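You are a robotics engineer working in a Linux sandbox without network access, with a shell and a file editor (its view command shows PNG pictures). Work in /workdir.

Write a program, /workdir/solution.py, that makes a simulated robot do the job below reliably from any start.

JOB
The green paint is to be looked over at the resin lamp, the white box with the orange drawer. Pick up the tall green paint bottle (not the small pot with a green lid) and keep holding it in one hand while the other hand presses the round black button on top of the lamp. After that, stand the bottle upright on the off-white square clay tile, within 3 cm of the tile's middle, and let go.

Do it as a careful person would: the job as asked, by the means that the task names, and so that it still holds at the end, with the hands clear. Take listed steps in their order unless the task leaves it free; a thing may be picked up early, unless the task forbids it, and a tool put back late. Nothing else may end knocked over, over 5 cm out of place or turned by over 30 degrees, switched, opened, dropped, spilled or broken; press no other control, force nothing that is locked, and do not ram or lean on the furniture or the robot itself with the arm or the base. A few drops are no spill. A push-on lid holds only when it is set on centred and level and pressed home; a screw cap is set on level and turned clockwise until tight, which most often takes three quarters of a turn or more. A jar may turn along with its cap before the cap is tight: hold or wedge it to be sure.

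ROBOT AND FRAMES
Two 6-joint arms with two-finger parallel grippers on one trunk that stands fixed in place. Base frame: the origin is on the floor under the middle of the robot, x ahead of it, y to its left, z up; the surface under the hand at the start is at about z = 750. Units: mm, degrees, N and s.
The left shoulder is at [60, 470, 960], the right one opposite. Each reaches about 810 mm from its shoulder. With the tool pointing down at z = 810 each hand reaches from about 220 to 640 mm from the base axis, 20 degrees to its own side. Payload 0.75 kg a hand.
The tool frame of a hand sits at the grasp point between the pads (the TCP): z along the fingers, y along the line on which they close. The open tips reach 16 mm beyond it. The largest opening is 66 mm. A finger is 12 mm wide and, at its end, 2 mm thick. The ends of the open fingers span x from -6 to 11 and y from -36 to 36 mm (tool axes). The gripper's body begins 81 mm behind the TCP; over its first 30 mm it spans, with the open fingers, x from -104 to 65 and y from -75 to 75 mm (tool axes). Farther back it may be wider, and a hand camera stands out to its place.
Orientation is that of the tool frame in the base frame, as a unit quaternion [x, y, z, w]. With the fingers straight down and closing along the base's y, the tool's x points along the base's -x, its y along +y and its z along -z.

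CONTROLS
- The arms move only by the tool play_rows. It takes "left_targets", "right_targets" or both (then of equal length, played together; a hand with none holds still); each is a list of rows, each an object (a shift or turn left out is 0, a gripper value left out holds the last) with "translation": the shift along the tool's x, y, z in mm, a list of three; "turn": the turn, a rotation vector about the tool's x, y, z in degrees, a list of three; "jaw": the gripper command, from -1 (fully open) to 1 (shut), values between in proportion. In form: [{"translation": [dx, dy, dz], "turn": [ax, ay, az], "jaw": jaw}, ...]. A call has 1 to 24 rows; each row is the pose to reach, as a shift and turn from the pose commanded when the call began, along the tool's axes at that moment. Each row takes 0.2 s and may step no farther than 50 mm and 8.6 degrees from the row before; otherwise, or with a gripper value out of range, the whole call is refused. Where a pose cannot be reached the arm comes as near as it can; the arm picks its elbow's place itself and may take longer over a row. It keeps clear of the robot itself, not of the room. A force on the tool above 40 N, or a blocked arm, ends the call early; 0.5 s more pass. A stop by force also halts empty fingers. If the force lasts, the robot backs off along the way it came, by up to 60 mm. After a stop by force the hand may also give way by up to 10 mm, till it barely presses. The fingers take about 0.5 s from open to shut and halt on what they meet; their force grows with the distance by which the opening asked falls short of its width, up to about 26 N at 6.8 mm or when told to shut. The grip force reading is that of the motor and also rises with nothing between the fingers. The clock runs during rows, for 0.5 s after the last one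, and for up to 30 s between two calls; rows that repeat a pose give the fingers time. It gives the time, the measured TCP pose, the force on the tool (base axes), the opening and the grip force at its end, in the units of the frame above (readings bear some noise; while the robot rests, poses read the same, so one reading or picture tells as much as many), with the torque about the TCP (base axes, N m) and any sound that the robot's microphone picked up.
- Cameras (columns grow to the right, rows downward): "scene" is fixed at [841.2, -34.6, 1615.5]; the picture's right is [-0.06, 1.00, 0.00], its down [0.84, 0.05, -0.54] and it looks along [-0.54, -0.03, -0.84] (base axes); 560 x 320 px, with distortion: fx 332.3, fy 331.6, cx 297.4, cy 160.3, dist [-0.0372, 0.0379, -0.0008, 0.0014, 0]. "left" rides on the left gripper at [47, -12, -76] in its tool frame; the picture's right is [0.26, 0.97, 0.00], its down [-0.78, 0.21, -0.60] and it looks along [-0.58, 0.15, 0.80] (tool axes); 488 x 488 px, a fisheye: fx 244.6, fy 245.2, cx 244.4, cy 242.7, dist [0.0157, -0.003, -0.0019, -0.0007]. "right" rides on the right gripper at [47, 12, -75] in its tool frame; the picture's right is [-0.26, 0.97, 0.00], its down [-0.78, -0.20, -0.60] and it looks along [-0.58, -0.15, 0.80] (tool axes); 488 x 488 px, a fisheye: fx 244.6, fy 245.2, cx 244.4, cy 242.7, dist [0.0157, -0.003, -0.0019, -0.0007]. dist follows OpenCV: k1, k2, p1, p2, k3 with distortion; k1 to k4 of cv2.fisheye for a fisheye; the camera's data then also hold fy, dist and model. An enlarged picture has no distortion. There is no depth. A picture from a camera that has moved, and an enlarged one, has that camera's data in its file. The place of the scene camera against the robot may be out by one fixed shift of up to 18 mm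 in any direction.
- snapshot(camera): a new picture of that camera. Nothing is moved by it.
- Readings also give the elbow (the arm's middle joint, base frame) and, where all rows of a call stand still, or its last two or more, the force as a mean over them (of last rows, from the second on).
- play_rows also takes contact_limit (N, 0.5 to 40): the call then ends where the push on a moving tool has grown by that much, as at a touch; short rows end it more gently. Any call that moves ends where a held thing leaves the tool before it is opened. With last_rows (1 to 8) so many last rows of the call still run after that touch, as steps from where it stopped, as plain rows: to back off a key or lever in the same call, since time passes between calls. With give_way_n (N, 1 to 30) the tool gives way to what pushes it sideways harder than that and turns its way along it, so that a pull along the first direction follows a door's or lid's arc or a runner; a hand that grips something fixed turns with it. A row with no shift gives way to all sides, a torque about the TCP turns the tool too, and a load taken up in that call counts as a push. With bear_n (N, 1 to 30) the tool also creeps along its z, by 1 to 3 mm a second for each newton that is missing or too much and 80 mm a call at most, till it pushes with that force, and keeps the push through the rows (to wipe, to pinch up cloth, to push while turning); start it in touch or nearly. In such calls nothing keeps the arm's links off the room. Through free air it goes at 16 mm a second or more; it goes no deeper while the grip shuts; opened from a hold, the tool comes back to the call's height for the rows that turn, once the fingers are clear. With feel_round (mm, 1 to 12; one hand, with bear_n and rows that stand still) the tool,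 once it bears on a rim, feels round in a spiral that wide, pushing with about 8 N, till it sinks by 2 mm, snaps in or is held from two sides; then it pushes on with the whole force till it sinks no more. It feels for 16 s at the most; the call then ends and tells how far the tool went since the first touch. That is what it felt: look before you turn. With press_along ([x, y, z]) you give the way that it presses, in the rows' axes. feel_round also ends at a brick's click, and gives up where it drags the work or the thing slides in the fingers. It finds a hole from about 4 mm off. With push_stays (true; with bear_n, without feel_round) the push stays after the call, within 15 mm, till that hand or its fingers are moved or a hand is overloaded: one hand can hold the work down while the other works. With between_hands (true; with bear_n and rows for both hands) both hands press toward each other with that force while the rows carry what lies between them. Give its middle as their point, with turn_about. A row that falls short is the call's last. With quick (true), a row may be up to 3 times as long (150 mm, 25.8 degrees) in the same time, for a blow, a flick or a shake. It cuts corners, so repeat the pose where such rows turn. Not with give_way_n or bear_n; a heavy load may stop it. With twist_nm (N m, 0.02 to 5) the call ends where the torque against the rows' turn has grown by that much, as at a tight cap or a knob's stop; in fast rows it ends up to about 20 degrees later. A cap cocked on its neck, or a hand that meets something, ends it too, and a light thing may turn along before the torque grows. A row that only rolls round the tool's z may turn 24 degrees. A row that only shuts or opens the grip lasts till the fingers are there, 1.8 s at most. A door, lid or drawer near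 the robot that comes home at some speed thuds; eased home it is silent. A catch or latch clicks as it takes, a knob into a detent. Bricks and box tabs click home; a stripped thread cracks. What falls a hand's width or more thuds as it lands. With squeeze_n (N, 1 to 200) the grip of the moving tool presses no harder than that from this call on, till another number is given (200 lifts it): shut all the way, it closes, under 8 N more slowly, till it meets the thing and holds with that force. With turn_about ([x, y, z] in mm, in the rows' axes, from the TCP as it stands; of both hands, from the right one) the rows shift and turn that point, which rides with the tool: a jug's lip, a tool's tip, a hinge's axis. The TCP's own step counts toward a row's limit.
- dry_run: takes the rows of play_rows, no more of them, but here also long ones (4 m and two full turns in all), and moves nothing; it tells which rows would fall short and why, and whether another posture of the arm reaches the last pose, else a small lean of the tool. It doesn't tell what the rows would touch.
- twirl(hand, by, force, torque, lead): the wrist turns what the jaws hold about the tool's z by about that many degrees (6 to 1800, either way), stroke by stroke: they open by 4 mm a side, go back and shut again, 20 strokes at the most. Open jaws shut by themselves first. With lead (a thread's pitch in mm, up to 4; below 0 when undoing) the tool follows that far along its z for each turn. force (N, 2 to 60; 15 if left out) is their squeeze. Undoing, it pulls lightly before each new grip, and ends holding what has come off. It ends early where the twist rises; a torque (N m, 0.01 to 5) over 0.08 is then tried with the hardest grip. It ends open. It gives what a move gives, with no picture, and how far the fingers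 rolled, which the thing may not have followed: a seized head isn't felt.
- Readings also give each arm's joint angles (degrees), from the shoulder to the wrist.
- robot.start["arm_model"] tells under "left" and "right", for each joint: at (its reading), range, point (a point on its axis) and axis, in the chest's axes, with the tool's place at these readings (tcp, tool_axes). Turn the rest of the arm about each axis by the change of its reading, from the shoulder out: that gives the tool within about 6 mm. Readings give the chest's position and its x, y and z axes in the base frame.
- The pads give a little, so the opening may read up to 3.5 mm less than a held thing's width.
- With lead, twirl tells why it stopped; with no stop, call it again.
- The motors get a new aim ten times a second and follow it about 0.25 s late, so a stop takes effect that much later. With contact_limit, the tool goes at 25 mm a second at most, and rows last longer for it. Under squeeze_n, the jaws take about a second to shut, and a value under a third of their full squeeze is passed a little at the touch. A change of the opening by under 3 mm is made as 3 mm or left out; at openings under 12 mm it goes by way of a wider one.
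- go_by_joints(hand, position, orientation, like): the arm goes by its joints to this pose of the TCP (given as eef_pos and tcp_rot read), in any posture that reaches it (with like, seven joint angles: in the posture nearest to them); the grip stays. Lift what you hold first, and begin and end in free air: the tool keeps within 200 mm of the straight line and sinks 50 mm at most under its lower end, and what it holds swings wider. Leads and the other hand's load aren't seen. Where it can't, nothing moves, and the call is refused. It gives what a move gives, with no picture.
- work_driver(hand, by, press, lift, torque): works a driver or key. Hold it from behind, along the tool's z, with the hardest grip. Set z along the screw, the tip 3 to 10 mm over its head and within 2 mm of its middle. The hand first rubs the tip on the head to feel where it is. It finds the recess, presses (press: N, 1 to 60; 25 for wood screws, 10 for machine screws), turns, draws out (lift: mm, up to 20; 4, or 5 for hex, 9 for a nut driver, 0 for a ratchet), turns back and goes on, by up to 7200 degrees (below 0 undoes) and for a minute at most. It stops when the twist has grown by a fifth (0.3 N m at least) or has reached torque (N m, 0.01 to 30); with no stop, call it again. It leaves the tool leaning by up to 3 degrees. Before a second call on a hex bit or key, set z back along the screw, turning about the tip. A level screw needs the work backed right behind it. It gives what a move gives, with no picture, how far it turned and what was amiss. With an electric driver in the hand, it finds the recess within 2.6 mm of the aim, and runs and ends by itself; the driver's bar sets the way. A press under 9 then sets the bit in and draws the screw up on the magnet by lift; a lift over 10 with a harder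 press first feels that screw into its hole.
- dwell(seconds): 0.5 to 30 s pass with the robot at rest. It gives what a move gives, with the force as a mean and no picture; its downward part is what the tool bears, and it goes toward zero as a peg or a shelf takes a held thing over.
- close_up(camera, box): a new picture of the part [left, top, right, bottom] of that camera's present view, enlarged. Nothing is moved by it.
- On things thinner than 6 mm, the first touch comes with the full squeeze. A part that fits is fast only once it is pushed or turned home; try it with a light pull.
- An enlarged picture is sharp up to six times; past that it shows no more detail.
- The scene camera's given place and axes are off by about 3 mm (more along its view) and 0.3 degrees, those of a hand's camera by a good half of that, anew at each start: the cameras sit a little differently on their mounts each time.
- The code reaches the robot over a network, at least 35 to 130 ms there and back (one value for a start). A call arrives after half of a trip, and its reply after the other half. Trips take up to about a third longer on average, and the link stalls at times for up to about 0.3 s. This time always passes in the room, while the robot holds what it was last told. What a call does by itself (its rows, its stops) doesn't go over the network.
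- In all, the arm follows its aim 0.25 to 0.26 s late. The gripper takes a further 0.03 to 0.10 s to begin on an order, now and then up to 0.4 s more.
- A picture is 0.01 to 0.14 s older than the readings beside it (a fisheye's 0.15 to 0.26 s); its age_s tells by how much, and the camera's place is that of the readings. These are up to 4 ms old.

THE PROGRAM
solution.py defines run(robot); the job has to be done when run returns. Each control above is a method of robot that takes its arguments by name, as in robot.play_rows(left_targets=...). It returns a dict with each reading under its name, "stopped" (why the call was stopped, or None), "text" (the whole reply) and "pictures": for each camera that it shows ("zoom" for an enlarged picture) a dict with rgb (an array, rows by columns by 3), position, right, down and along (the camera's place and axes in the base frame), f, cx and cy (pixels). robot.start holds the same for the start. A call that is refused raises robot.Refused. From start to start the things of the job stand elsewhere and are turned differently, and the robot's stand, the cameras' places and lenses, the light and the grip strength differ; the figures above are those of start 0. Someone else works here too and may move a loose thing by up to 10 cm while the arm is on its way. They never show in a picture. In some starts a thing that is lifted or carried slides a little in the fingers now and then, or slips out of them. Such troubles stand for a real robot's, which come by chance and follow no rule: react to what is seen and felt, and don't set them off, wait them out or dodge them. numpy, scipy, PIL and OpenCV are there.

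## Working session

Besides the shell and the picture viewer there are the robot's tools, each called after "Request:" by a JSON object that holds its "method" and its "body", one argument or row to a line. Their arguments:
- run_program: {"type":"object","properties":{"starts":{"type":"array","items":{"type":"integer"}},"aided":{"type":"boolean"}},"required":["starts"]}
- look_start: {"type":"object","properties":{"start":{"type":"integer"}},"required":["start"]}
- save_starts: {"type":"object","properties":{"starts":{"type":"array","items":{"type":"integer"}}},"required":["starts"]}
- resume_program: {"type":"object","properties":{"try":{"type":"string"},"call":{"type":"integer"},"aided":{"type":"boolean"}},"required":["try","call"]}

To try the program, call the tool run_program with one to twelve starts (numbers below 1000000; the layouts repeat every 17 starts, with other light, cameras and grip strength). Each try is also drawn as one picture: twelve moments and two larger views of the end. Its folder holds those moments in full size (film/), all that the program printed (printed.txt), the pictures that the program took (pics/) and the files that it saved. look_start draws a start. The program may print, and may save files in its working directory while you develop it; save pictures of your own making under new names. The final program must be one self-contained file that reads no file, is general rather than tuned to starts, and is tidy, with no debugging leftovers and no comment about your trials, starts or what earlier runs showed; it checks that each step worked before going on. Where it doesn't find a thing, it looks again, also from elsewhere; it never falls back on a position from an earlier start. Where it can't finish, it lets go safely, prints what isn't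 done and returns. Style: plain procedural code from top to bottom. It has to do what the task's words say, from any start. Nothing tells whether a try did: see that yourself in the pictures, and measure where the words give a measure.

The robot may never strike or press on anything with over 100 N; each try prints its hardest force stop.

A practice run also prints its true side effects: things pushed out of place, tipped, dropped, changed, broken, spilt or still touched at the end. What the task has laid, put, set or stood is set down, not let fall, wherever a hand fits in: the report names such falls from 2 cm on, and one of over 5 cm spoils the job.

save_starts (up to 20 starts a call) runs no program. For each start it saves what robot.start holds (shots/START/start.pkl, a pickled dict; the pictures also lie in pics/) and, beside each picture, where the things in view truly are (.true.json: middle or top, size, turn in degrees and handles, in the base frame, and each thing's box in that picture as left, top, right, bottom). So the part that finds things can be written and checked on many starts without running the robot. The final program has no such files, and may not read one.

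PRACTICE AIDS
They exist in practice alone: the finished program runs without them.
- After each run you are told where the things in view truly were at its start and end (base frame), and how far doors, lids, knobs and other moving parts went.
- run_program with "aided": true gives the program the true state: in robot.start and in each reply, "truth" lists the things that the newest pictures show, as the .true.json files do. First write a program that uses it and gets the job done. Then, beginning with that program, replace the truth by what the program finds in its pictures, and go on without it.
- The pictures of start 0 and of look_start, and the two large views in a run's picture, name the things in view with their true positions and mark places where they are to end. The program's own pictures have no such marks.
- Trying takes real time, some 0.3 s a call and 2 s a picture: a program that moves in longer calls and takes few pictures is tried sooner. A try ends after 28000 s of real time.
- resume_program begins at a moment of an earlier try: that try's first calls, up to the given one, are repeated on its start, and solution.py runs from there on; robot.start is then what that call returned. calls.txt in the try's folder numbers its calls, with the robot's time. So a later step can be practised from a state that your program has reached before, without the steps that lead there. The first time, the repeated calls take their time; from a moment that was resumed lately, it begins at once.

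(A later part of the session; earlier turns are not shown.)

Request:
{"method": "run_program", "body": {
  "starts": [212,213,214,215,216,217,218,219,220,221,222,223]
}}

```text
start 212: the program ran to its end; ended at 82 s after 65 calls; force stops 0; side effects: none; picture: runs/024_start212/film.png
truly, at the start (base frame, mm): acrylic paint bottle middle [311.0, -121.0, 799.0], turned -22.0 degrees; resin lamp button middle [685.0, -180.0, 843.0], slid to -0.0 (shut 0.0, open 2.0); dry clay tile middle [411.0, 10.0, 754.0], turned 38.0 degrees; lid middle [311.0, -121.0, 846.0], turned -22.0 degrees; clay disc middle [510.0, 90.0, 754.0], turned -90.0 degrees; clay disc middle [511.0, 20.0, 754.0], turned -90.0 degrees; rinsing cup middle [575.0, -28.0, 788.0], turned -90.0 degrees; yellow clay ball middle [616.0, 50.0, 763.0]; green paint pot lid middle [699.0, 69.0, 779.0], turned -90.0 degrees; red paint pot lid middle [688.0, 192.0, 779.0], turned -90.0 degrees; pink polymer clay slab middle [510.0, -270.0, 754.0], turned -84.0 degrees; green paint pot middle [699.0, 69.0, 765.0], turned -90.0 degrees; red paint pot middle [688.0, 192.0, 765.0], turned -90.0 degrees; ribbed modelling tool middle [562.0, 373.0, 754.0], turned -160.0 degrees; blue paint pot lid middle [728.0, 138.0, 779.0], turned -90.0 degrees; resin pot lid middle [722.0, 9.0, 779.0], turned -90.0 degrees
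truly, at the end (base frame, mm): acrylic paint bottle middle [415.0, 6.0, 807.0], turned -2.0 degrees; resin lamp button middle [685.0, -180.0, 843.0], slid to -0.0 (shut 0.0, open 2.0); dry clay tile middle [411.0, 10.0, 754.0], turned 38.0 degrees; lid middle [415.0, 5.0, 854.0], turned -2.0 degrees; clay disc middle [510.0, 90.0, 754.0], turned -90.0 degrees; clay disc middle [511.0, 20.0, 754.0], turned -90.0 degrees; rinsing cup middle [575.0, -28.0, 788.0], turned -90.0 degrees; yellow clay ball middle [616.0, 50.0, 763.0]; clay roller crank middle [616.0, -493.0, 874.0], turned to 0.0 degrees (shut 0.0, open 360.0); green paint pot lid middle [699.0, 69.0, 779.0], turned -90.0 degrees; red paint pot lid middle [688.0, 192.0, 779.0], turned -90.0 degrees; green paint pot middle [699.0, 69.0, 765.0], turned -90.0 degrees; red paint pot middle [688.0, 192.0, 765.0], turned -90.0 degrees; back roller middle [644.0, -445.0, 855.0], turned to 0.0 degrees (shut 0.0, open 360.0); ribbed modelling tool middle [562.0, 373.0, 754.0], turned -160.0 degrees; blue paint pot lid middle [728.0, 138.0, 779.0], turned -90.0 degrees
truly, parts that move: resin lamp button slides from 0 (shut) to 2 (open) mm: -0 at the start, -0 to 1.5 on the way, -0 at the end; clay roller crank turns from 0 (shut) to 360 (open) degrees: 0 at the start, 0 to 0 on the way, 0 at the end; back roller turns from 0 (shut) to 360 (open) degrees: 0 at the start, 0 to 0 on the way, 0 at the end; resin lamp drawer slides from 0 (shut) to 100 (open) mm: 0 at the start, 0 to 0 on the way, 0 at the end
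Done.

start 213: the program ran to its end; ended at 81 s after 68 calls; force stops 0; side effects: none; picture: runs/024_start213/film.png
truly, at the start (base frame, mm): acrylic paint bottle middle [306.0, -25.0, 799.0], turned 126.0 degrees; resin lamp button middle [685.0, -130.0, 843.0], slid to -0.0 (shut 0.0, open 2.0); dry clay tile middle [252.0, 74.0, 754.0], turned 63.0 degrees; lid middle [306.0, -25.0, 846.0], turned 126.0 degrees; clay disc middle [511.0, 70.0, 754.0], turned -90.0 degrees; clay disc middle [510.0, 140.0, 754.0], turned -90.0 degrees; rinsing cup middle [575.0, 22.0, 788.0], turned -90.0 degrees; yellow clay ball middle [616.0, 100.0, 763.0]; pink polymer clay slab middle [510.0, -220.0, 754.0], turned -84.0 degrees; green paint pot lid middle [699.0, 119.0, 779.0], turned -90.0 degrees; green paint pot middle [699.0, 119.0, 765.0], turned -90.0 degrees; red paint pot lid middle [688.0, 242.0, 779.0], turned -90.0 degrees; resin pot lid middle [722.0, 59.0, 779.0], turned -90.0 degrees
truly, at the end (base frame, mm): acrylic paint bottle middle [254.0, 66.0, 807.0], turned 107.0 degrees; resin lamp button middle [685.0, -130.0, 843.0], slid to -0.0 (shut 0.0, open 2.0); dry clay tile middle [252.0, 74.0, 754.0], turned 63.0 degrees; lid middle [254.0, 66.0, 854.0], turned 107.0 degrees; clay disc middle [510.0, 140.0, 754.0], turned -90.0 degrees; clay disc middle [511.0, 70.0, 754.0], turned -90.0 degrees; clay roller crank middle [616.0, -443.0, 874.0], turned to 0.0 degrees (shut 0.0, open 360.0); rinsing cup middle [575.0, 22.0, 788.0], turned -90.0 degrees; back roller middle [644.0, -395.0, 855.0], turned to 0.0 degrees (shut 0.0, open 360.0); yellow clay ball middle [616.0, 100.0, 763.0]; pink polymer clay slab middle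 [510.0, -220.0, 754.0], turned -84.0 degrees; ribbed modelling tool middle [562.0, 423.0, 754.0], turned -160.0 degrees
truly, parts that move: resin lamp button slides from 0 (shut) to 2 (open) mm: -0 at the start, -0 to 1.5 on the way, -0 at the end; clay roller crank turns from 0 (shut) to 360 (open) degrees: 0 at the start, 0 to 0 on the way, 0 at the end; back roller turns from 0 (shut) to 360 (open) degrees: 0 at the start, 0 to 0 on the way, 0 at the end; resin lamp drawer slides from 0 (shut) to 100 (open) mm: 0 at the start, 0 to 0 on the way, 0 at the end
Done.

start 214: the program ran to its end; ended at 115 s after 98 calls; force stops 0; side effects: none; picture: runs/024_start214/film.png
truly, at the start (base frame, mm): acrylic paint bottle middle [328.0, -152.0, 799.0], turned 150.0 degrees; resin lamp button middle [685.0, -130.0, 843.0], slid to -0.0 (shut 0.0, open 2.0); dry clay tile middle [350.0, -9.0, 754.0], turned -177.0 degrees; lid middle [328.0, -152.0, 846.0], turned 150.0 degrees; clay disc middle [511.0, 70.0, 754.0], turned -90.0 degrees; clay disc middle [510.0, 140.0, 754.0], turned -90.0 degrees; rinsing cup middle [575.0, 22.0, 788.0], turned -90.0 degrees; yellow clay ball middle [616.0, 100.0, 763.0]; pink polymer clay slab middle [510.0, -220.0, 754.0], turned -84.0 degrees; clay roller crank middle [616.0, -443.0, 874.0], turned to 0.0 degrees (shut 0.0, open 360.0); green paint pot lid middle [699.0, 119.0, 779.0], turned -90.0 degrees; green paint pot middle [699.0, 119.0, 765.0], turned -90.0 degrees; back roller middle [644.0, -395.0, 855.0], turned to 0.0 degrees (shut 0.0, open 360.0); resin lamp drawer middle [683.0, -80.0, 774.0], slid to 0.0 (shut 0.0, open 100.0); resin pot lid middle [722.0, 59.0, 779.0], turned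 -90.0 degrees; red paint pot lid middle [688.0, 242.0, 779.0], turned -90.0 degrees
truly, at the end (base frame, mm): acrylic paint bottle middle [354.0, -16.0, 807.0], turned 170.0 degrees; resin lamp button middle [685.0, -130.0, 843.0], slid to -0.0 (shut 0.0, open 2.0); dry clay tile middle [350.0, -9.0, 754.0], turned -177.0 degrees; lid middle [355.0, -16.0, 854.0], turned 170.0 degrees; clay disc middle [511.0, 70.0, 754.0], turned -90.0 degrees; clay disc middle [510.0, 140.0, 754.0], turned -90.0 degrees; rinsing cup middle [575.0, 22.0, 788.0], turned -90.0 degrees; yellow clay ball middle [616.0, 100.0, 763.0]; clay roller crank middle [616.0, -443.0, 874.0], turned to 0.0 degrees (shut 0.0, open 360.0); back roller middle [644.0, -395.0, 855.0], turned to 0.0 degrees (shut 0.0, open 360.0); pink polymer clay slab middle [510.0, -220.0, 754.0], turned -84.0 degrees; green paint pot lid middle [699.0, 119.0, 779.0], turned -90.0 degrees; green paint pot middle [699.0, 119.0, 765.0], turned -90.0 degrees; resin lamp drawer middle [683.0, -80.0, 774.0], slid to 0.0 (shut 0.0, open 100.0); resin pot lid middle [722.0, 59.0, 779.0], turned -90.0 degrees; resin pot middle [722.0, 59.0, 765.0], turned -90.0 degrees
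truly, parts that move: resin lamp button slides from 0 (shut) to 2 (open) mm: -0 at the start, -0 to 1.5 on the way, -0 at the end; clay roller crank turns from 0 (shut) to 360 (open) degrees: 0 at the start, 0 to 0 on the way, 0 at the end; back roller turns from 0 (shut) to 360 (open) degrees: 0 at the start, 0 to 0 on the way, 0 at the end; resin lamp drawer slides from 0 (shut) to 100 (open) mm: 0 at the start, 0 to 0 on the way, 0 at the end
Done.

start 215: the program ran to its end; ended at 81 s after 64 calls; force stops 0; side effects: none; picture: runs/024_start215/film.png
truly, at the start (base frame, mm): acrylic paint bottle middle [316.0, -67.0, 799.0], turned 45.0 degrees; resin lamp button middle [685.0, -180.0, 843.0], slid to -0.0 (shut 0.0, open 2.0); dry clay tile middle [369.0, 47.0, 754.0], turned -50.0 degrees; lid middle [316.0, -67.0, 846.0], turned 45.0 degrees; clay disc middle [510.0, 90.0, 754.0], turned -90.0 degrees; clay disc middle [511.0, 20.0, 754.0], turned -90.0 degrees; pink polymer clay slab middle [510.0, -270.0, 754.0], turned -84.0 degrees; rinsing cup middle [575.0, -28.0, 788.0], turned -90.0 degrees; yellow clay ball middle [616.0, 50.0, 763.0]; sponge middle [635.0, -265.0, 766.0]; back roller middle [644.0, -445.0, 855.0], turned to 0.0 degrees (shut 0.0, open 360.0); clay roller crank middle [616.0, -493.0, 874.0], turned to 0.0 degrees (shut 0.0, open 360.0); green paint pot lid middle [699.0, 69.0, 779.0], turned -90.0 degrees; red paint pot lid middle [688.0, 192.0, 779.0], turned -90.0 degrees; green paint pot middle [699.0, 69.0, 765.0], turned -90.0 degrees; red paint pot middle [688.0, 192.0, 765.0], turned -90.0 degrees
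truly, at the end (base frame, mm): acrylic paint bottle middle [371.0, 41.0, 807.0], turned 56.0 degrees; resin lamp button middle [685.0, -180.0, 843.0], slid to -0.0 (shut 0.0, open 2.0); dry clay tile middle [369.0, 47.0, 754.0], turned -50.0 degrees; lid middle [371.0, 41.0, 854.0], turned 56.0 degrees; clay disc middle [510.0, 90.0, 754.0], turned -90.0 degrees; clay disc middle [511.0, 20.0, 754.0], turned -90.0 degrees; rinsing cup middle [575.0, -28.0, 788.0], turned -90.0 degrees; yellow clay ball middle [616.0, 50.0, 763.0]; clay roller crank middle [616.0, -493.0, 874.0], turned to 0.0 degrees (shut 0.0, open 360.0); back roller middle [644.0, -445.0, 855.0], turned to 0.0 degrees (shut 0.0, open 360.0); red paint pot lid middle [688.0, 192.0, 779.0], turned -90.0 degrees; ribbed modelling tool middle [562.0, 373.0, 754.0], turned -160.0 degrees; green paint pot lid middle [699.0, 69.0, 779.0], turned -90.0 degrees; red paint pot middle [688.0, 192.0, 765.0], turned -90.0 degrees; green paint pot middle [699.0, 69.0, 765.0], turned -90.0 degrees; pink polymer clay slab middle [510.0, -270.0, 754.0], turned -84.0 degrees
truly, parts that move: resin lamp button slides from 0 (shut) to 2 (open) mm: -0 at the start, -0 to 1.5 on the way, -0 at the end; back roller turns from 0 (shut) to 360 (open) degrees: 0 at the start, 0 to 0 on the way, 0 at the end; clay roller crank turns from 0 (shut) to 360 (open) degrees: 0 at the start, 0 to 0 on the way, 0 at the end; resin lamp drawer slides from 0 (shut) to 100 (open) mm: 0 at the start, 0 to 0 on the way, 0 at the end
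Done.

start 216: the program ran to its end; ended at 80 s after 64 calls; force stops 0; side effects: none; picture: runs/024_start216/film.png
truly, at the start (base frame, mm): acrylic paint bottle middle [314.0, -155.0, 799.0], turned 43.0 degrees; resin lamp button middle [685.0, -130.0, 843.0], slid to -0.0 (shut 0.0, open 2.0); dry clay tile middle [310.0, -26.0, 754.0], turned 18.0 degrees; lid middle [314.0, -155.0, 846.0], turned 43.0 degrees; clay disc middle [511.0, 71.0, 754.0], turned -90.0 degrees; rinsing cup middle [575.0, 22.0, 788.0], turned -90.0 degrees; clay disc middle [510.0, 141.0, 754.0], turned -90.0 degrees; pink polymer clay slab middle [510.0, -220.0, 754.0], turned -84.0 degrees; clay roller crank middle [616.0, -443.0, 874.0], turned to 0.0 degrees (shut 0.0, open 360.0); yellow clay ball middle [616.0, 100.0, 763.0]; back roller middle [644.0, -395.0, 855.0], turned to 0.0 degrees (shut 0.0, open 360.0); resin lamp drawer middle [683.0, -80.0, 774.0], slid to 0.0 (shut 0.0, open 100.0); sponge middle [635.0, -215.0, 766.0]; green paint pot lid middle [699.0, 119.0, 779.0], turned -90.0 degrees; resin lamp middle [720.0, -80.0, 795.0], turned -90.0 degrees; resin pot lid middle [722.0, 59.0, 779.0], turned -90.0 degrees
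truly, at the end (base frame, mm): acrylic paint bottle middle [309.0, -33.0, 807.0], turned 47.0 degrees; resin lamp button middle [685.0, -130.0, 843.0], slid to -0.0 (shut 0.0, open 2.0); dry clay tile middle [310.0, -26.0, 754.0], turned 18.0 degrees; lid middle [309.0, -33.0, 854.0], turned 47.0 degrees; clay disc middle [511.0, 71.0, 754.0], turned -90.0 degrees; clay disc middle [510.0, 141.0, 754.0], turned -90.0 degrees; rinsing cup middle [575.0, 22.0, 788.0], turned -90.0 degrees; clay roller crank middle [616.0, -443.0, 874.0], turned to 0.0 degrees (shut 0.0, open 360.0); yellow clay ball middle [616.0, 100.0, 763.0]; back roller middle [644.0, -395.0, 855.0], turned to 0.0 degrees (shut 0.0, open 360.0); pink polymer clay slab middle [510.0, -220.0, 754.0], turned -84.0 degrees; green paint pot lid middle [699.0, 119.0, 779.0], turned -90.0 degrees; resin lamp drawer middle [683.0, -80.0, 774.0], slid to 0.0 (shut 0.0, open 100.0); green paint pot middle [699.0, 119.0, 765.0], turned -90.0 degrees; resin pot lid middle [722.0, 59.0, 779.0], turned -90.0 degrees; resin pot middle [722.0, 59.0, 765.0], turned -90.0 degrees
truly, parts that move: resin lamp button slides from 0 (shut) to 2 (open) mm: -0 at the start, -0 to 1.5 on the way, -0 at the end; clay roller crank turns from 0 (shut) to 360 (open) degrees: 0 at the start, 0 to 0 on the way, 0 at the end; back roller turns from 0 (shut) to 360 (open) degrees: 0 at the start, 0 to 0 on the way, 0 at the end; resin lamp drawer slides from 0 (shut) to 100 (open) mm: 0 at the start, 0 to 0 on the way, 0 at the end
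Done.

start 217: the program ran to its end; ended at 82 s after 66 calls; force stops 0; side effects: none; picture: runs/024_start217/film.png
truly, at the start (base frame, mm): acrylic paint bottle middle [351.0, -139.0, 799.0], turned -93.0 degrees; resin lamp button middle [685.0, -130.0, 843.0], slid to -0.0 (shut 0.0, open 2.0); dry clay tile middle [241.0, 25.0, 754.0], turned -22.0 degrees; lid middle [351.0, -139.0, 846.0], turned -93.0 degrees; clay disc middle [511.0, 71.0, 754.0], turned -90.0 degrees; clay disc middle [510.0, 141.0, 754.0], turned -90.0 degrees; rinsing cup middle [575.0, 22.0, 788.0], turned -90.0 degrees; pink polymer clay slab middle [510.0, -220.0, 754.0], turned -84.0 degrees; yellow clay ball middle [616.0, 100.0, 763.0]; clay roller crank middle [616.0, -443.0, 874.0], turned to 0.0 degrees (shut 0.0, open 360.0); back roller middle [644.0, -395.0, 855.0], turned to 0.0 degrees (shut 0.0, open 360.0); sponge middle [635.0, -215.0, 766.0]; green paint pot lid middle [699.0, 119.0, 779.0], turned -90.0 degrees; green paint pot middle [699.0, 119.0, 765.0], turned -90.0 degrees; red paint pot lid middle [688.0, 242.0, 779.0], turned -90.0 degrees; resin pot lid middle [722.0, 59.0, 779.0], turned -90.0 degrees
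truly, at the end (base frame, mm): acrylic paint bottle middle [240.0, 16.0, 807.0], turned -124.0 degrees; resin lamp button middle [685.0, -130.0, 843.0], slid to -0.0 (shut 0.0, open 2.0); dry clay tile middle [241.0, 25.0, 754.0], turned -22.0 degrees; lid middle [240.0, 16.0, 854.0], turned -124.0 degrees; clay disc middle [511.0, 71.0, 754.0], turned -90.0 degrees; clay disc middle [510.0, 141.0, 754.0], turned -90.0 degrees; rinsing cup middle [575.0, 22.0, 788.0], turned -90.0 degrees; clay roller crank middle [616.0, -443.0, 874.0], turned to 0.0 degrees (shut 0.0, open 360.0); back roller middle [644.0, -395.0, 855.0], turned to 0.0 degrees (shut 0.0, open 360.0); yellow clay ball middle [616.0, 100.0, 763.0]; pink polymer clay slab middle [510.0, -220.0, 754.0], turned -84.0 degrees; green paint pot lid middle [699.0, 119.0, 779.0], turned -90.0 degrees
truly, parts that move: resin lamp button slides from 0 (shut) to 2 (open) mm: -0 at the start, -0 to 1.5 on the way, -0 at the end; clay roller crank turns from 0 (shut) to 360 (open) degrees: 0 at the start, 0 to 0 on the way, 0 at the end; back roller turns from 0 (shut) to 360 (open) degrees: 0 at the start, 0 to 0 on the way, 0 at the end; resin lamp drawer slides from 0 (shut) to 100 (open) mm: 0 at the start, 0 to 0 on the way, 0 at the end
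Done.

start 218: the program ran to its end; ended at 81 s after 63 calls; force stops 0; side effects: none; picture: runs/024_start218/film.png
truly, at the start (base frame, mm): acrylic paint bottle middle [354.0, -176.0, 799.0], turned -165.0 degrees; resin lamp button middle [685.0, -130.0, 843.0], slid to -0.0 (shut 0.0, open 2.0); dry clay tile middle [344.0, 32.0, 754.0], turned 144.0 degrees; lid middle [354.0, -176.0, 846.0], turned -165.0 degrees; clay disc middle [511.0, 70.0, 754.0], turned -90.0 degrees; clay disc middle [510.0, 140.0, 754.0], turned -90.0 degrees; rinsing cup middle [575.0, 22.0, 788.0], turned -90.0 degrees; pink polymer clay slab middle [510.0, -220.0, 754.0], turned -84.0 degrees; yellow clay ball middle [616.0, 100.0, 763.0]; clay roller crank middle [616.0, -443.0, 874.0], turned to 0.0 degrees (shut 0.0, open 360.0); back roller middle [644.0, -395.0, 855.0], turned to 0.0 degrees (shut 0.0, open 360.0); sponge middle [635.0, -215.0, 766.0]; green paint pot lid middle [699.0, 119.0, 779.0], turned -90.0 degrees; resin lamp drawer middle [683.0, -80.0, 774.0], slid to 0.0 (shut 0.0, open 100.0); green paint pot middle [699.0, 119.0, 765.0], turned -90.0 degrees; resin pot lid middle [722.0, 59.0, 779.0], turned -90.0 degrees
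truly, at the end (base frame, mm): acrylic paint bottle middle [346.0, 26.0, 807.0], turned -170.0 degrees; resin lamp button middle [685.0, -130.0, 843.0], slid to -0.0 (shut 0.0, open 2.0); dry clay tile middle [344.0, 32.0, 754.0], turned 144.0 degrees; lid middle [346.0, 26.0, 854.0], turned -170.0 degrees; clay disc middle [510.0, 140.0, 754.0], turned -90.0 degrees; clay disc middle [511.0, 70.0, 754.0], turned -90.0 degrees; rinsing cup middle [575.0, 22.0, 788.0], turned -90.0 degrees; clay roller crank middle [616.0, -443.0, 874.0], turned to 0.0 degrees (shut 0.0, open 360.0); yellow clay ball middle [616.0, 100.0, 763.0]; back roller middle [644.0, -395.0, 855.0], turned to 0.0 degrees (shut 0.0, open 360.0); green paint pot lid middle [699.0, 119.0, 779.0], turned -90.0 degrees; red paint pot lid middle [688.0, 242.0, 779.0], turned -90.0 degrees; green paint pot middle [699.0, 119.0, 765.0], turned -90.0 degrees; pink polymer clay slab middle [510.0, -220.0, 754.0], turned -84.0 degrees; red paint pot middle [688.0, 242.0, 765.0], turned -90.0 degrees; ribbed modelling tool middle [562.0, 423.0, 754.0], turned -160.0 degrees
truly, parts that move: resin lamp button slides from 0 (shut) to 2 (open) mm: -0 at the start, -0 to 1.5 on the way, -0 at the end; clay roller crank turns from 0 (shut) to 360 (open) degrees: 0 at the start, 0 to 0 on the way, 0 at the end; back roller turns from 0 (shut) to 360 (open) degrees: 0 at the start, 0 to 0 on the way, 0 at the end; resin lamp drawer slides from 0 (shut) to 100 (open) mm: 0 at the start, 0 to 0 on the way, 0 at the end
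Done.

start 219: the program ran to its end; ended at 84 s after 73 calls; force stops 0; side effects: none; picture: runs/024_start219/film.png
truly, at the start (base frame, mm): acrylic paint bottle middle [340.0, -193.0, 799.0], turned -14.0 degrees; resin lamp button middle [685.0, -180.0, 843.0], slid to -0.0 (shut 0.0, open 2.0); dry clay tile middle [239.0, -75.0, 754.0], turned 126.0 degrees; lid middle [340.0, -193.0, 846.0], turned -14.0 degrees; pink polymer clay slab middle [510.0, -270.0, 754.0], turned -84.0 degrees; clay roller crank middle [616.0, -493.0, 874.0], turned to 0.0 degrees (shut 0.0, open 360.0); clay disc middle [511.0, 21.0, 754.0], turned -90.0 degrees; back roller middle [644.0, -445.0, 855.0], turned to 0.0 degrees (shut 0.0, open 360.0); clay disc middle [510.0, 91.0, 754.0], turned -90.0 degrees; rinsing cup middle [575.0, -28.0, 788.0], turned -90.0 degrees; sponge middle [635.0, -265.0, 766.0]; yellow clay ball middle [616.0, 50.0, 763.0]
truly, at the end (base frame, mm): acrylic paint bottle middle [240.0, -85.0, 807.0], turned -49.0 degrees; resin lamp button middle [685.0, -180.0, 843.0], slid to -0.0 (shut 0.0, open 2.0); dry clay tile middle [239.0, -75.0, 754.0], turned 126.0 degrees; lid middle [239.0, -85.0, 854.0], turned -49.0 degrees; clay disc middle [511.0, 21.0, 754.0], turned -90.0 degrees; clay disc middle [510.0, 91.0, 754.0], turned -90.0 degrees; rinsing cup middle [575.0, -28.0, 788.0], turned -90.0 degrees; clay roller crank middle [616.0, -493.0, 874.0], turned to 0.0 degrees (shut 0.0, open 360.0); back roller middle [644.0, -445.0, 855.0], turned to 0.0 degrees (shut 0.0, open 360.0); yellow clay ball middle [616.0, 50.0, 763.0]; pink polymer clay slab middle [510.0, -270.0, 754.0], turned -84.0 degrees
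truly, parts that move: resin lamp button slides from 0 (shut) to 2 (open) mm: -0 at the start, -0 to 1.5 on the way, -0 at the end; clay roller crank turns from 0 (shut) to 360 (open) degrees: 0 at the start, 0 to 0 on the way, 0 at the end; back roller turns from 0 (shut) to 360 (open) degrees: 0 at the start, 0 to 0 on the way, 0 at the end; resin lamp drawer slides from 0 (shut) to 100 (open) mm: 0 at the start, 0 to 0 on the way, 0 at the end
Done.

start 220: the program ran to its end; ended at 81 s after 65 calls; force stops 0; side effects: none; picture: runs/024_start220/film.png
truly, at the start (base frame, mm): acrylic paint bottle middle [347.0, -117.0, 799.0], turned 148.0 degrees; resin lamp button middle [685.0, -130.0, 843.0], slid to -0.0 (shut 0.0, open 2.0); dry clay tile middle [420.0, 81.0, 754.0], turned -66.0 degrees; lid middle [347.0, -117.0, 846.0], turned 148.0 degrees; clay disc middle [511.0, 70.0, 754.0], turned -90.0 degrees; clay disc middle [510.0, 140.0, 754.0], turned -90.0 degrees; rinsing cup middle [575.0, 22.0, 788.0], turned -90.0 degrees; yellow clay ball middle [616.0, 100.0, 763.0]; green paint pot lid middle [699.0, 119.0, 779.0], turned -90.0 degrees; green paint pot middle [699.0, 119.0, 765.0], turned -90.0 degrees; pink polymer clay slab middle [510.0, -220.0, 754.0], turned -84.0 degrees; red paint pot lid middle [688.0, 242.0, 779.0], turned -90.0 degrees; resin pot lid middle [722.0, 59.0, 779.0], turned -90.0 degrees; red paint pot middle [688.0, 242.0, 765.0], turned -90.0 degrees; resin lamp drawer middle [683.0, -80.0, 774.0], slid to 0.0 (shut 0.0, open 100.0); resin pot middle [722.0, 59.0, 765.0], turned -90.0 degrees
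truly, at the end (base frame, mm): acrylic paint bottle middle [421.0, 75.0, 807.0], turned 166.0 degrees; resin lamp button middle [685.0, -130.0, 843.0], slid to -0.0 (shut 0.0, open 2.0); dry clay tile middle [420.0, 81.0, 754.0], turned -66.0 degrees; lid middle [421.0, 75.0, 854.0], turned 166.0 degrees; clay disc middle [510.0, 140.0, 754.0], turned -90.0 degrees; clay disc middle [511.0, 70.0, 754.0], turned -90.0 degrees; rinsing cup middle [575.0, 22.0, 788.0], turned -90.0 degrees; yellow clay ball middle [616.0, 100.0, 763.0]; clay roller crank middle [616.0, -443.0, 874.0], turned to 0.0 degrees (shut 0.0, open 360.0); red paint pot lid middle [688.0, 242.0, 779.0], turned -90.0 degrees; green paint pot lid middle [699.0, 119.0, 779.0], turned -90.0 degrees; red paint pot middle [688.0, 242.0, 765.0], turned -90.0 degrees; green paint pot middle [699.0, 119.0, 765.0], turned -90.0 degrees; ribbed modelling tool middle [562.0, 423.0, 754.0], turned -160.0 degrees; back roller middle [644.0, -395.0, 855.0], turned to 0.0 degrees (shut 0.0, open 360.0); blue paint pot lid middle [728.0, 188.0, 779.0], turned -90.0 degrees
truly, parts that move: resin lamp button slides from 0 (shut) to 2 (open) mm: -0 at the start, -0 to 1.5 on the way, -0 at the end; resin lamp drawer slides from 0 (shut) to 100 (open) mm: 0 at the start, 0 to 0 on the way, 0 at the end; clay roller crank turns from 0 (shut) to 360 (open) degrees: 0 at the start, 0 to 0 on the way, 0 at the end; back roller turns from 0 (shut) to 360 (open) degrees: 0 at the start, 0 to 0 on the way, 0 at the end
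Done.

start 221: the program ran to its end; ended at 85 s after 63 calls; force stops 0; side effects: none; picture: runs/024_start221/film.png
truly, at the start (base frame, mm): acrylic paint bottle middle [287.0, -163.0, 799.0], turned -135.0 degrees; resin lamp button middle [685.0, -130.0, 843.0], slid to -0.0 (shut 0.0, open 2.0); dry clay tile middle [395.0, 61.0, 754.0], turned -158.0 degrees; lid middle [287.0, -163.0, 846.0], turned -135.0 degrees; pink polymer clay slab middle [510.0, -220.0, 754.0], turned -84.0 degrees; clay roller crank middle [616.0, -443.0, 874.0], turned to 0.0 degrees (shut 0.0, open 360.0); back roller middle [644.0, -395.0, 855.0], turned to 0.0 degrees (shut 0.0, open 360.0); sponge middle [635.0, -215.0, 766.0]; clay disc middle [511.0, 71.0, 754.0], turned -90.0 degrees; clay disc middle [510.0, 141.0, 754.0], turned -90.0 degrees; rinsing cup middle [575.0, 22.0, 788.0], turned -90.0 degrees; resin lamp drawer middle [683.0, -80.0, 774.0], slid to 0.0 (shut 0.0, open 100.0); resin lamp middle [720.0, -80.0, 795.0], turned -90.0 degrees
truly, at the end (base frame, mm): acrylic paint bottle middle [400.0, 56.0, 807.0], turned -118.0 degrees; resin lamp button middle [685.0, -130.0, 843.0], slid to -0.0 (shut 0.0, open 2.0); dry clay tile middle [395.0, 61.0, 754.0], turned -158.0 degrees; lid middle [400.0, 56.0, 854.0], turned -118.0 degrees; clay disc middle [510.0, 141.0, 754.0], turned -90.0 degrees; clay disc middle [511.0, 71.0, 754.0], turned -90.0 degrees; rinsing cup middle [575.0, 22.0, 788.0], turned -90.0 degrees; yellow clay ball middle [616.0, 100.0, 763.0]; clay roller crank middle [616.0, -443.0, 874.0], turned to 0.0 degrees (shut 0.0, open 360.0); back roller middle [644.0, -395.0, 855.0], turned to 0.0 degrees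 (shut 0.0, open 360.0); green paint pot lid middle [699.0, 119.0, 779.0], turned -90.0 degrees; red paint pot lid middle [688.0, 242.0, 779.0], turned -90.0 degrees; green paint pot middle [699.0, 119.0, 765.0], turned -90.0 degrees; red paint pot middle [688.0, 242.0, 765.0], turned -90.0 degrees; ribbed modelling tool middle [562.0, 424.0, 754.0], turned -160.0 degrees; blue paint pot lid middle [728.0, 188.0, 779.0], turned -90.0 degrees
truly, parts that move: resin lamp button slides from 0 (shut) to 2 (open) mm: -0 at the start, -0 to 1.5 on the way, -0 at the end; clay roller crank turns from 0 (shut) to 360 (open) degrees: 0 at the start, 0 to 0 on the way, 0 at the end; back roller turns from 0 (shut) to 360 (open) degrees: 0 at the start, 0 to 0 on the way, 0 at the end; resin lamp drawer slides from 0 (shut) to 100 (open) mm: 0 at the start, 0 to 0 on the way, 0 at the end
Done.

start 222: the program ran to its end; ended at 86 s after 66 calls; force stops 0; side effects: none; picture: runs/024_start222/film.png
truly, at the start (base frame, mm): acrylic paint bottle middle [287.0, -180.0, 799.0], turned 161.0 degrees; resin lamp button middle [685.0, -180.0, 843.0], slid to -0.0 (shut 0.0, open 2.0); dry clay tile middle [405.0, 31.0, 754.0], turned 53.0 degrees; lid middle [287.0, -180.0, 846.0], turned 161.0 degrees; clay disc middle [511.0, 21.0, 754.0], turned -90.0 degrees; clay disc middle [510.0, 91.0, 754.0], turned -90.0 degrees; rinsing cup middle [575.0, -28.0, 788.0], turned -90.0 degrees; yellow clay ball middle [616.0, 50.0, 763.0]; green paint pot lid middle [699.0, 69.0, 779.0], turned -90.0 degrees; pink polymer clay slab middle [510.0, -270.0, 754.0], turned -84.0 degrees; green paint pot middle [699.0, 69.0, 765.0], turned -90.0 degrees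; resin pot lid middle [722.0, 9.0, 779.0], turned -90.0 degrees; resin lamp drawer middle [683.0, -130.0, 774.0], slid to 0.0 (shut 0.0, open 100.0); red paint pot lid middle [688.0, 192.0, 779.0], turned -90.0 degrees; resin pot middle [722.0, 9.0, 765.0], turned -90.0 degrees; red paint pot middle [688.0, 192.0, 765.0], turned -90.0 degrees
truly, at the end (base frame, mm): acrylic paint bottle middle [409.0, 26.0, 807.0], turned 168.0 degrees; resin lamp button middle [685.0, -180.0, 843.0], slid to -0.0 (shut 0.0, open 2.0); dry clay tile middle [405.0, 31.0, 754.0], turned 53.0 degrees; lid middle [409.0, 26.0, 854.0], turned 168.0 degrees; clay disc middle [510.0, 91.0, 754.0], turned -90.0 degrees; clay disc middle [511.0, 21.0, 754.0], turned -90.0 degrees; rinsing cup middle [575.0, -28.0, 788.0], turned -90.0 degrees; yellow clay ball middle [616.0, 50.0, 763.0]; clay roller crank middle [616.0, -493.0, 874.0], turned to 0.0 degrees (shut 0.0, open 360.0); red paint pot lid middle [688.0, 192.0, 779.0], turned -90.0 degrees; green paint pot lid middle [699.0, 69.0, 779.0], turned -90.0 degrees; ribbed modelling tool middle [562.0, 374.0, 754.0], turned -160.0 degrees; red paint pot middle [688.0, 192.0, 765.0], turned -90.0 degrees; back roller middle [644.0, -445.0, 855.0], turned to 0.0 degrees (shut 0.0, open 360.0); green paint pot middle [699.0, 69.0, 765.0], turned -90.0 degrees; blue paint pot lid middle [728.0, 138.0, 779.0], turned -90.0 degrees
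truly, parts that move: resin lamp button slides from 0 (shut) to 2 (open) mm: -0 at the start, -0 to 1.5 on the way, -0 at the end; resin lamp drawer slides from 0 (shut) to 100 (open) mm: 0 at the start, 0 to 0 on the way, 0 at the end; clay roller crank turns from 0 (shut) to 360 (open) degrees: 0 at the start, 0 to 0 on the way, 0 at the end; back roller turns from 0 (shut) to 360 (open) degrees: 0 at the start, 0 to 0 on the way, 0 at the end
Done.

start 223: the program ran to its end; ended at 84 s after 72 calls; force stops 0; side effects: none; picture: runs/024_start223/film.png
truly, at the start (base frame, mm): acrylic paint bottle middle [267.0, -155.0, 799.0], turned -82.0 degrees; resin lamp button middle [685.0, -180.0, 843.0], slid to -0.0 (shut 0.0, open 2.0); dry clay tile middle [236.0, -72.0, 754.0], turned 167.0 degrees; lid middle [267.0, -155.0, 846.0], turned -82.0 degrees; clay disc middle [511.0, 20.0, 754.0], turned -90.0 degrees; clay disc middle [510.0, 90.0, 754.0], turned -90.0 degrees; rinsing cup middle [575.0, -28.0, 788.0], turned -90.0 degrees; clay roller crank middle [616.0, -493.0, 874.0], turned to 0.0 degrees (shut 0.0, open 360.0); yellow clay ball middle [616.0, 50.0, 763.0]; pink polymer clay slab middle [510.0, -270.0, 754.0], turned -84.0 degrees; green paint pot lid middle [699.0, 69.0, 779.0], turned -90.0 degrees; green paint pot middle [699.0, 69.0, 765.0], turned -90.0 degrees; resin lamp drawer middle [683.0, -130.0, 774.0], slid to 0.0 (shut 0.0, open 100.0); sponge middle [635.0, -265.0, 766.0]; resin pot lid middle [722.0, 9.0, 779.0], turned -90.0 degrees; red paint pot lid middle [688.0, 192.0, 779.0], turned -90.0 degrees
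truly, at the end (base frame, mm): acrylic paint bottle middle [236.0, -79.0, 807.0], turned -111.0 degrees; resin lamp button middle [685.0, -180.0, 843.0], slid to -0.0 (shut 0.0, open 2.0); dry clay tile middle [236.0, -72.0, 754.0], turned 167.0 degrees; lid middle [237.0, -79.0, 854.0], turned -111.0 degrees; clay disc middle [511.0, 20.0, 754.0], turned -90.0 degrees; clay disc middle [510.0, 90.0, 754.0], turned -90.0 degrees; rinsing cup middle [575.0, -28.0, 788.0], turned -90.0 degrees; clay roller crank middle [616.0, -493.0, 874.0], turned to 0.0 degrees (shut 0.0, open 360.0); yellow clay ball middle [616.0, 50.0, 763.0]; pink polymer clay slab middle [510.0, -270.0, 754.0], turned -84.0 degrees
truly, parts that move: resin lamp button slides from 0 (shut) to 2 (open) mm: -0 at the start, -0 to 1.5 on the way, -0 at the end; clay roller crank turns from 0 (shut) to 360 (open) degrees: 0 at the start, 0 to 0 on the way, 0 at the end; resin lamp drawer slides from 0 (shut) to 100 (open) mm: 0 at the start, 0 to 0 on the way, 0 at the end; back roller turns from 0 (shut) to 360 (open) degrees: 0 at the start, 0 to 0 on the way, 0 at the end
Done.
```

```bash
cd /workdir && cat dev/sheet.py | head -20; for r in 024_start214 021_start205; do ls runs/$r/pics | grep png | tr '\n' ' '; echo; done; python3 dev/sheet.py /tmp/a.png 8 200 $(ls runs/024_start214/pics/*left.png runs/024_start214/pics/*right.png | sort)
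```

```text
import sys,cv2,numpy as np
def sheet(ims,out,cols=3,h=488):
    ims=[cv2.resize(i,None,fx=h/i.shape[0],fy=h/i.shape[0],interpolation=cv2.INTER_AREA if h<i.shape[0] else cv2.INTER_CUBIC) for i in ims]
    w=max(i.shape[1] for i in ims)
    ims=[np.pad(i,((0,max(0,h-i.shape[0])),(0,w-i.shape[1]),(0,0)))[:h] for i in ims]
    while len(ims)%cols: ims.append(ims[0]*0)
    cv2.imwrite(out,np.vstack([np.hstack(ims[k:k+cols]) for k in range(0,len(ims),cols)]))
if __name__=='__main__':
    sheet([cv2.imread(f) for f in sys.argv[4:]],sys.argv[1],int(sys.argv[2]),int(sys.argv[3]))
000_left.png 000_right.png 000_scene.png 001_scene.png 002_zoom.png 003_scene.png 004_zoom.png 005_scene.png 006_zoom.png 013_left.png 015_left.png 017_left.png 020_left.png 025_left.png 026_left.png 046_scene.png 047_zoom.png 051_left.png 054_left.png 056_left.png 058_left.png 064_left.png 067_right.png 069_right.png 071_right.png 090_scene.png 091_zoom.png 092_left.png 095_left.png 098_left.png 100_left.png 109_left.png 114_left.png 
000_left.png 000_right.png 000_scene.png 001_scene.png 002_zoom.png 003_scene.png 004_zoom.png 005_scene.png 006_zoom.png 013_left.png 015_left.png 018_left.png 020_left.png 024_left.png 027_scene.png 028_zoom.png 035_left.png 038_left.png 040_left.png 042_left.png 048_left.png 057_right.png 059_right.png 061_right.png 078_scene.png 079_zoom.png 080_left.png 084_left.png 086_left.png 089_left.png 097_left.png 102_left.png 
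```

View /tmp/a.png

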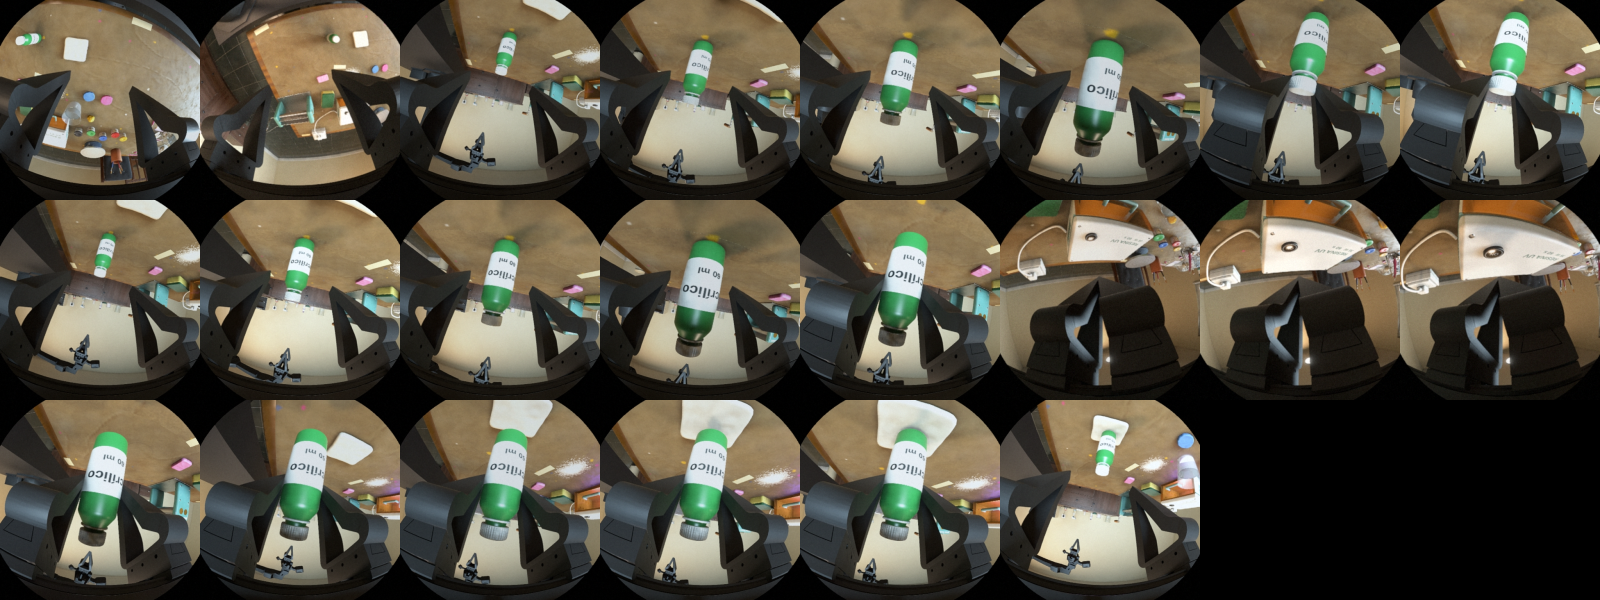

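View /workdir/runs/024_start214/film.png

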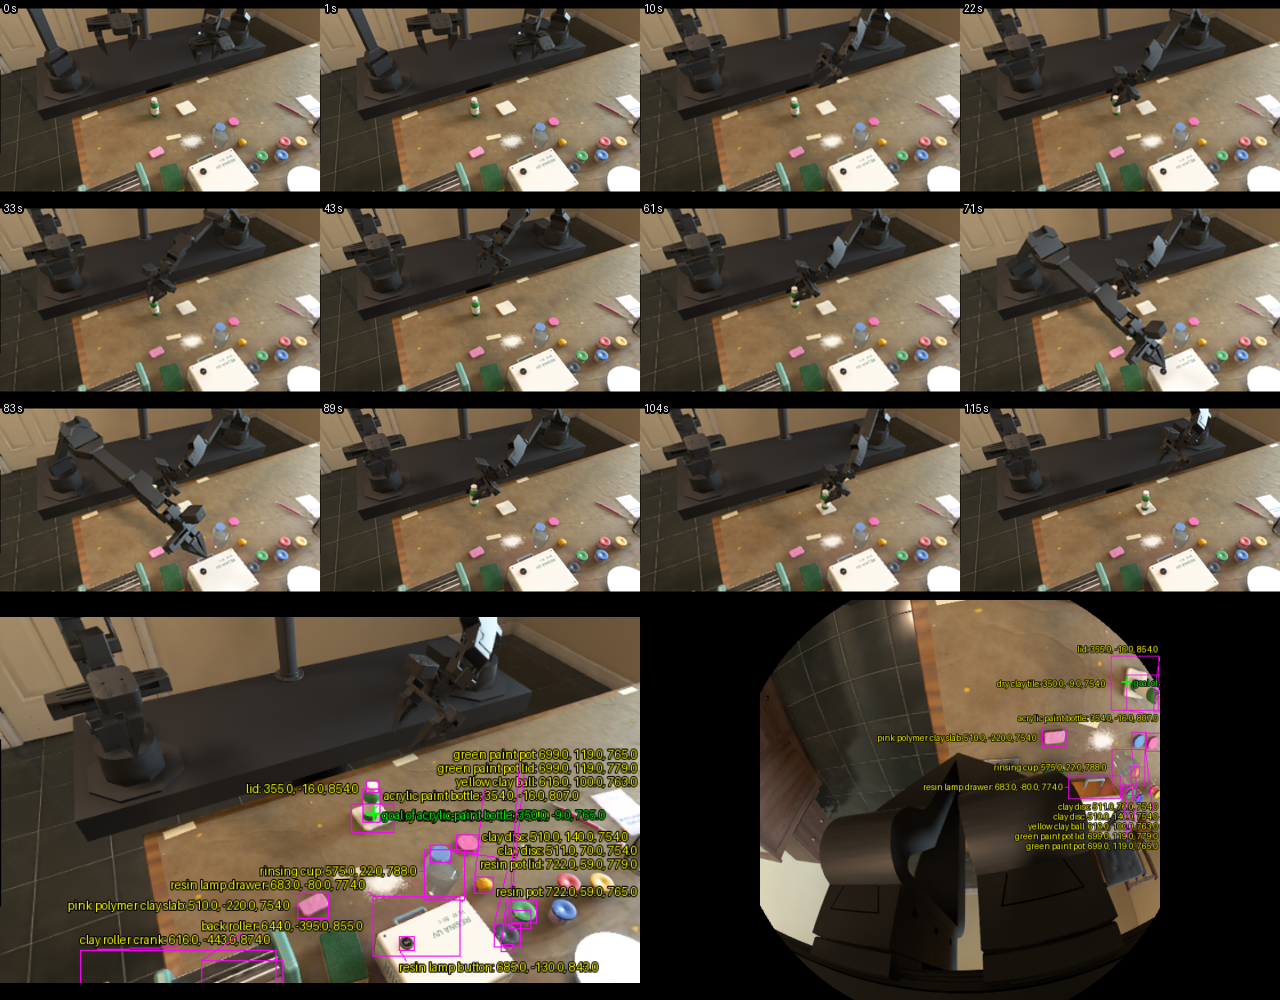

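```bash
cd /workdir && python3 dev/sheet.py /tmp/a.png 8 160 $(ls runs/021_start205/pics/*left.png runs/021_start205/pics/*scene.png | sort | sed -n '3,18p')
```

```text
(no output)
```

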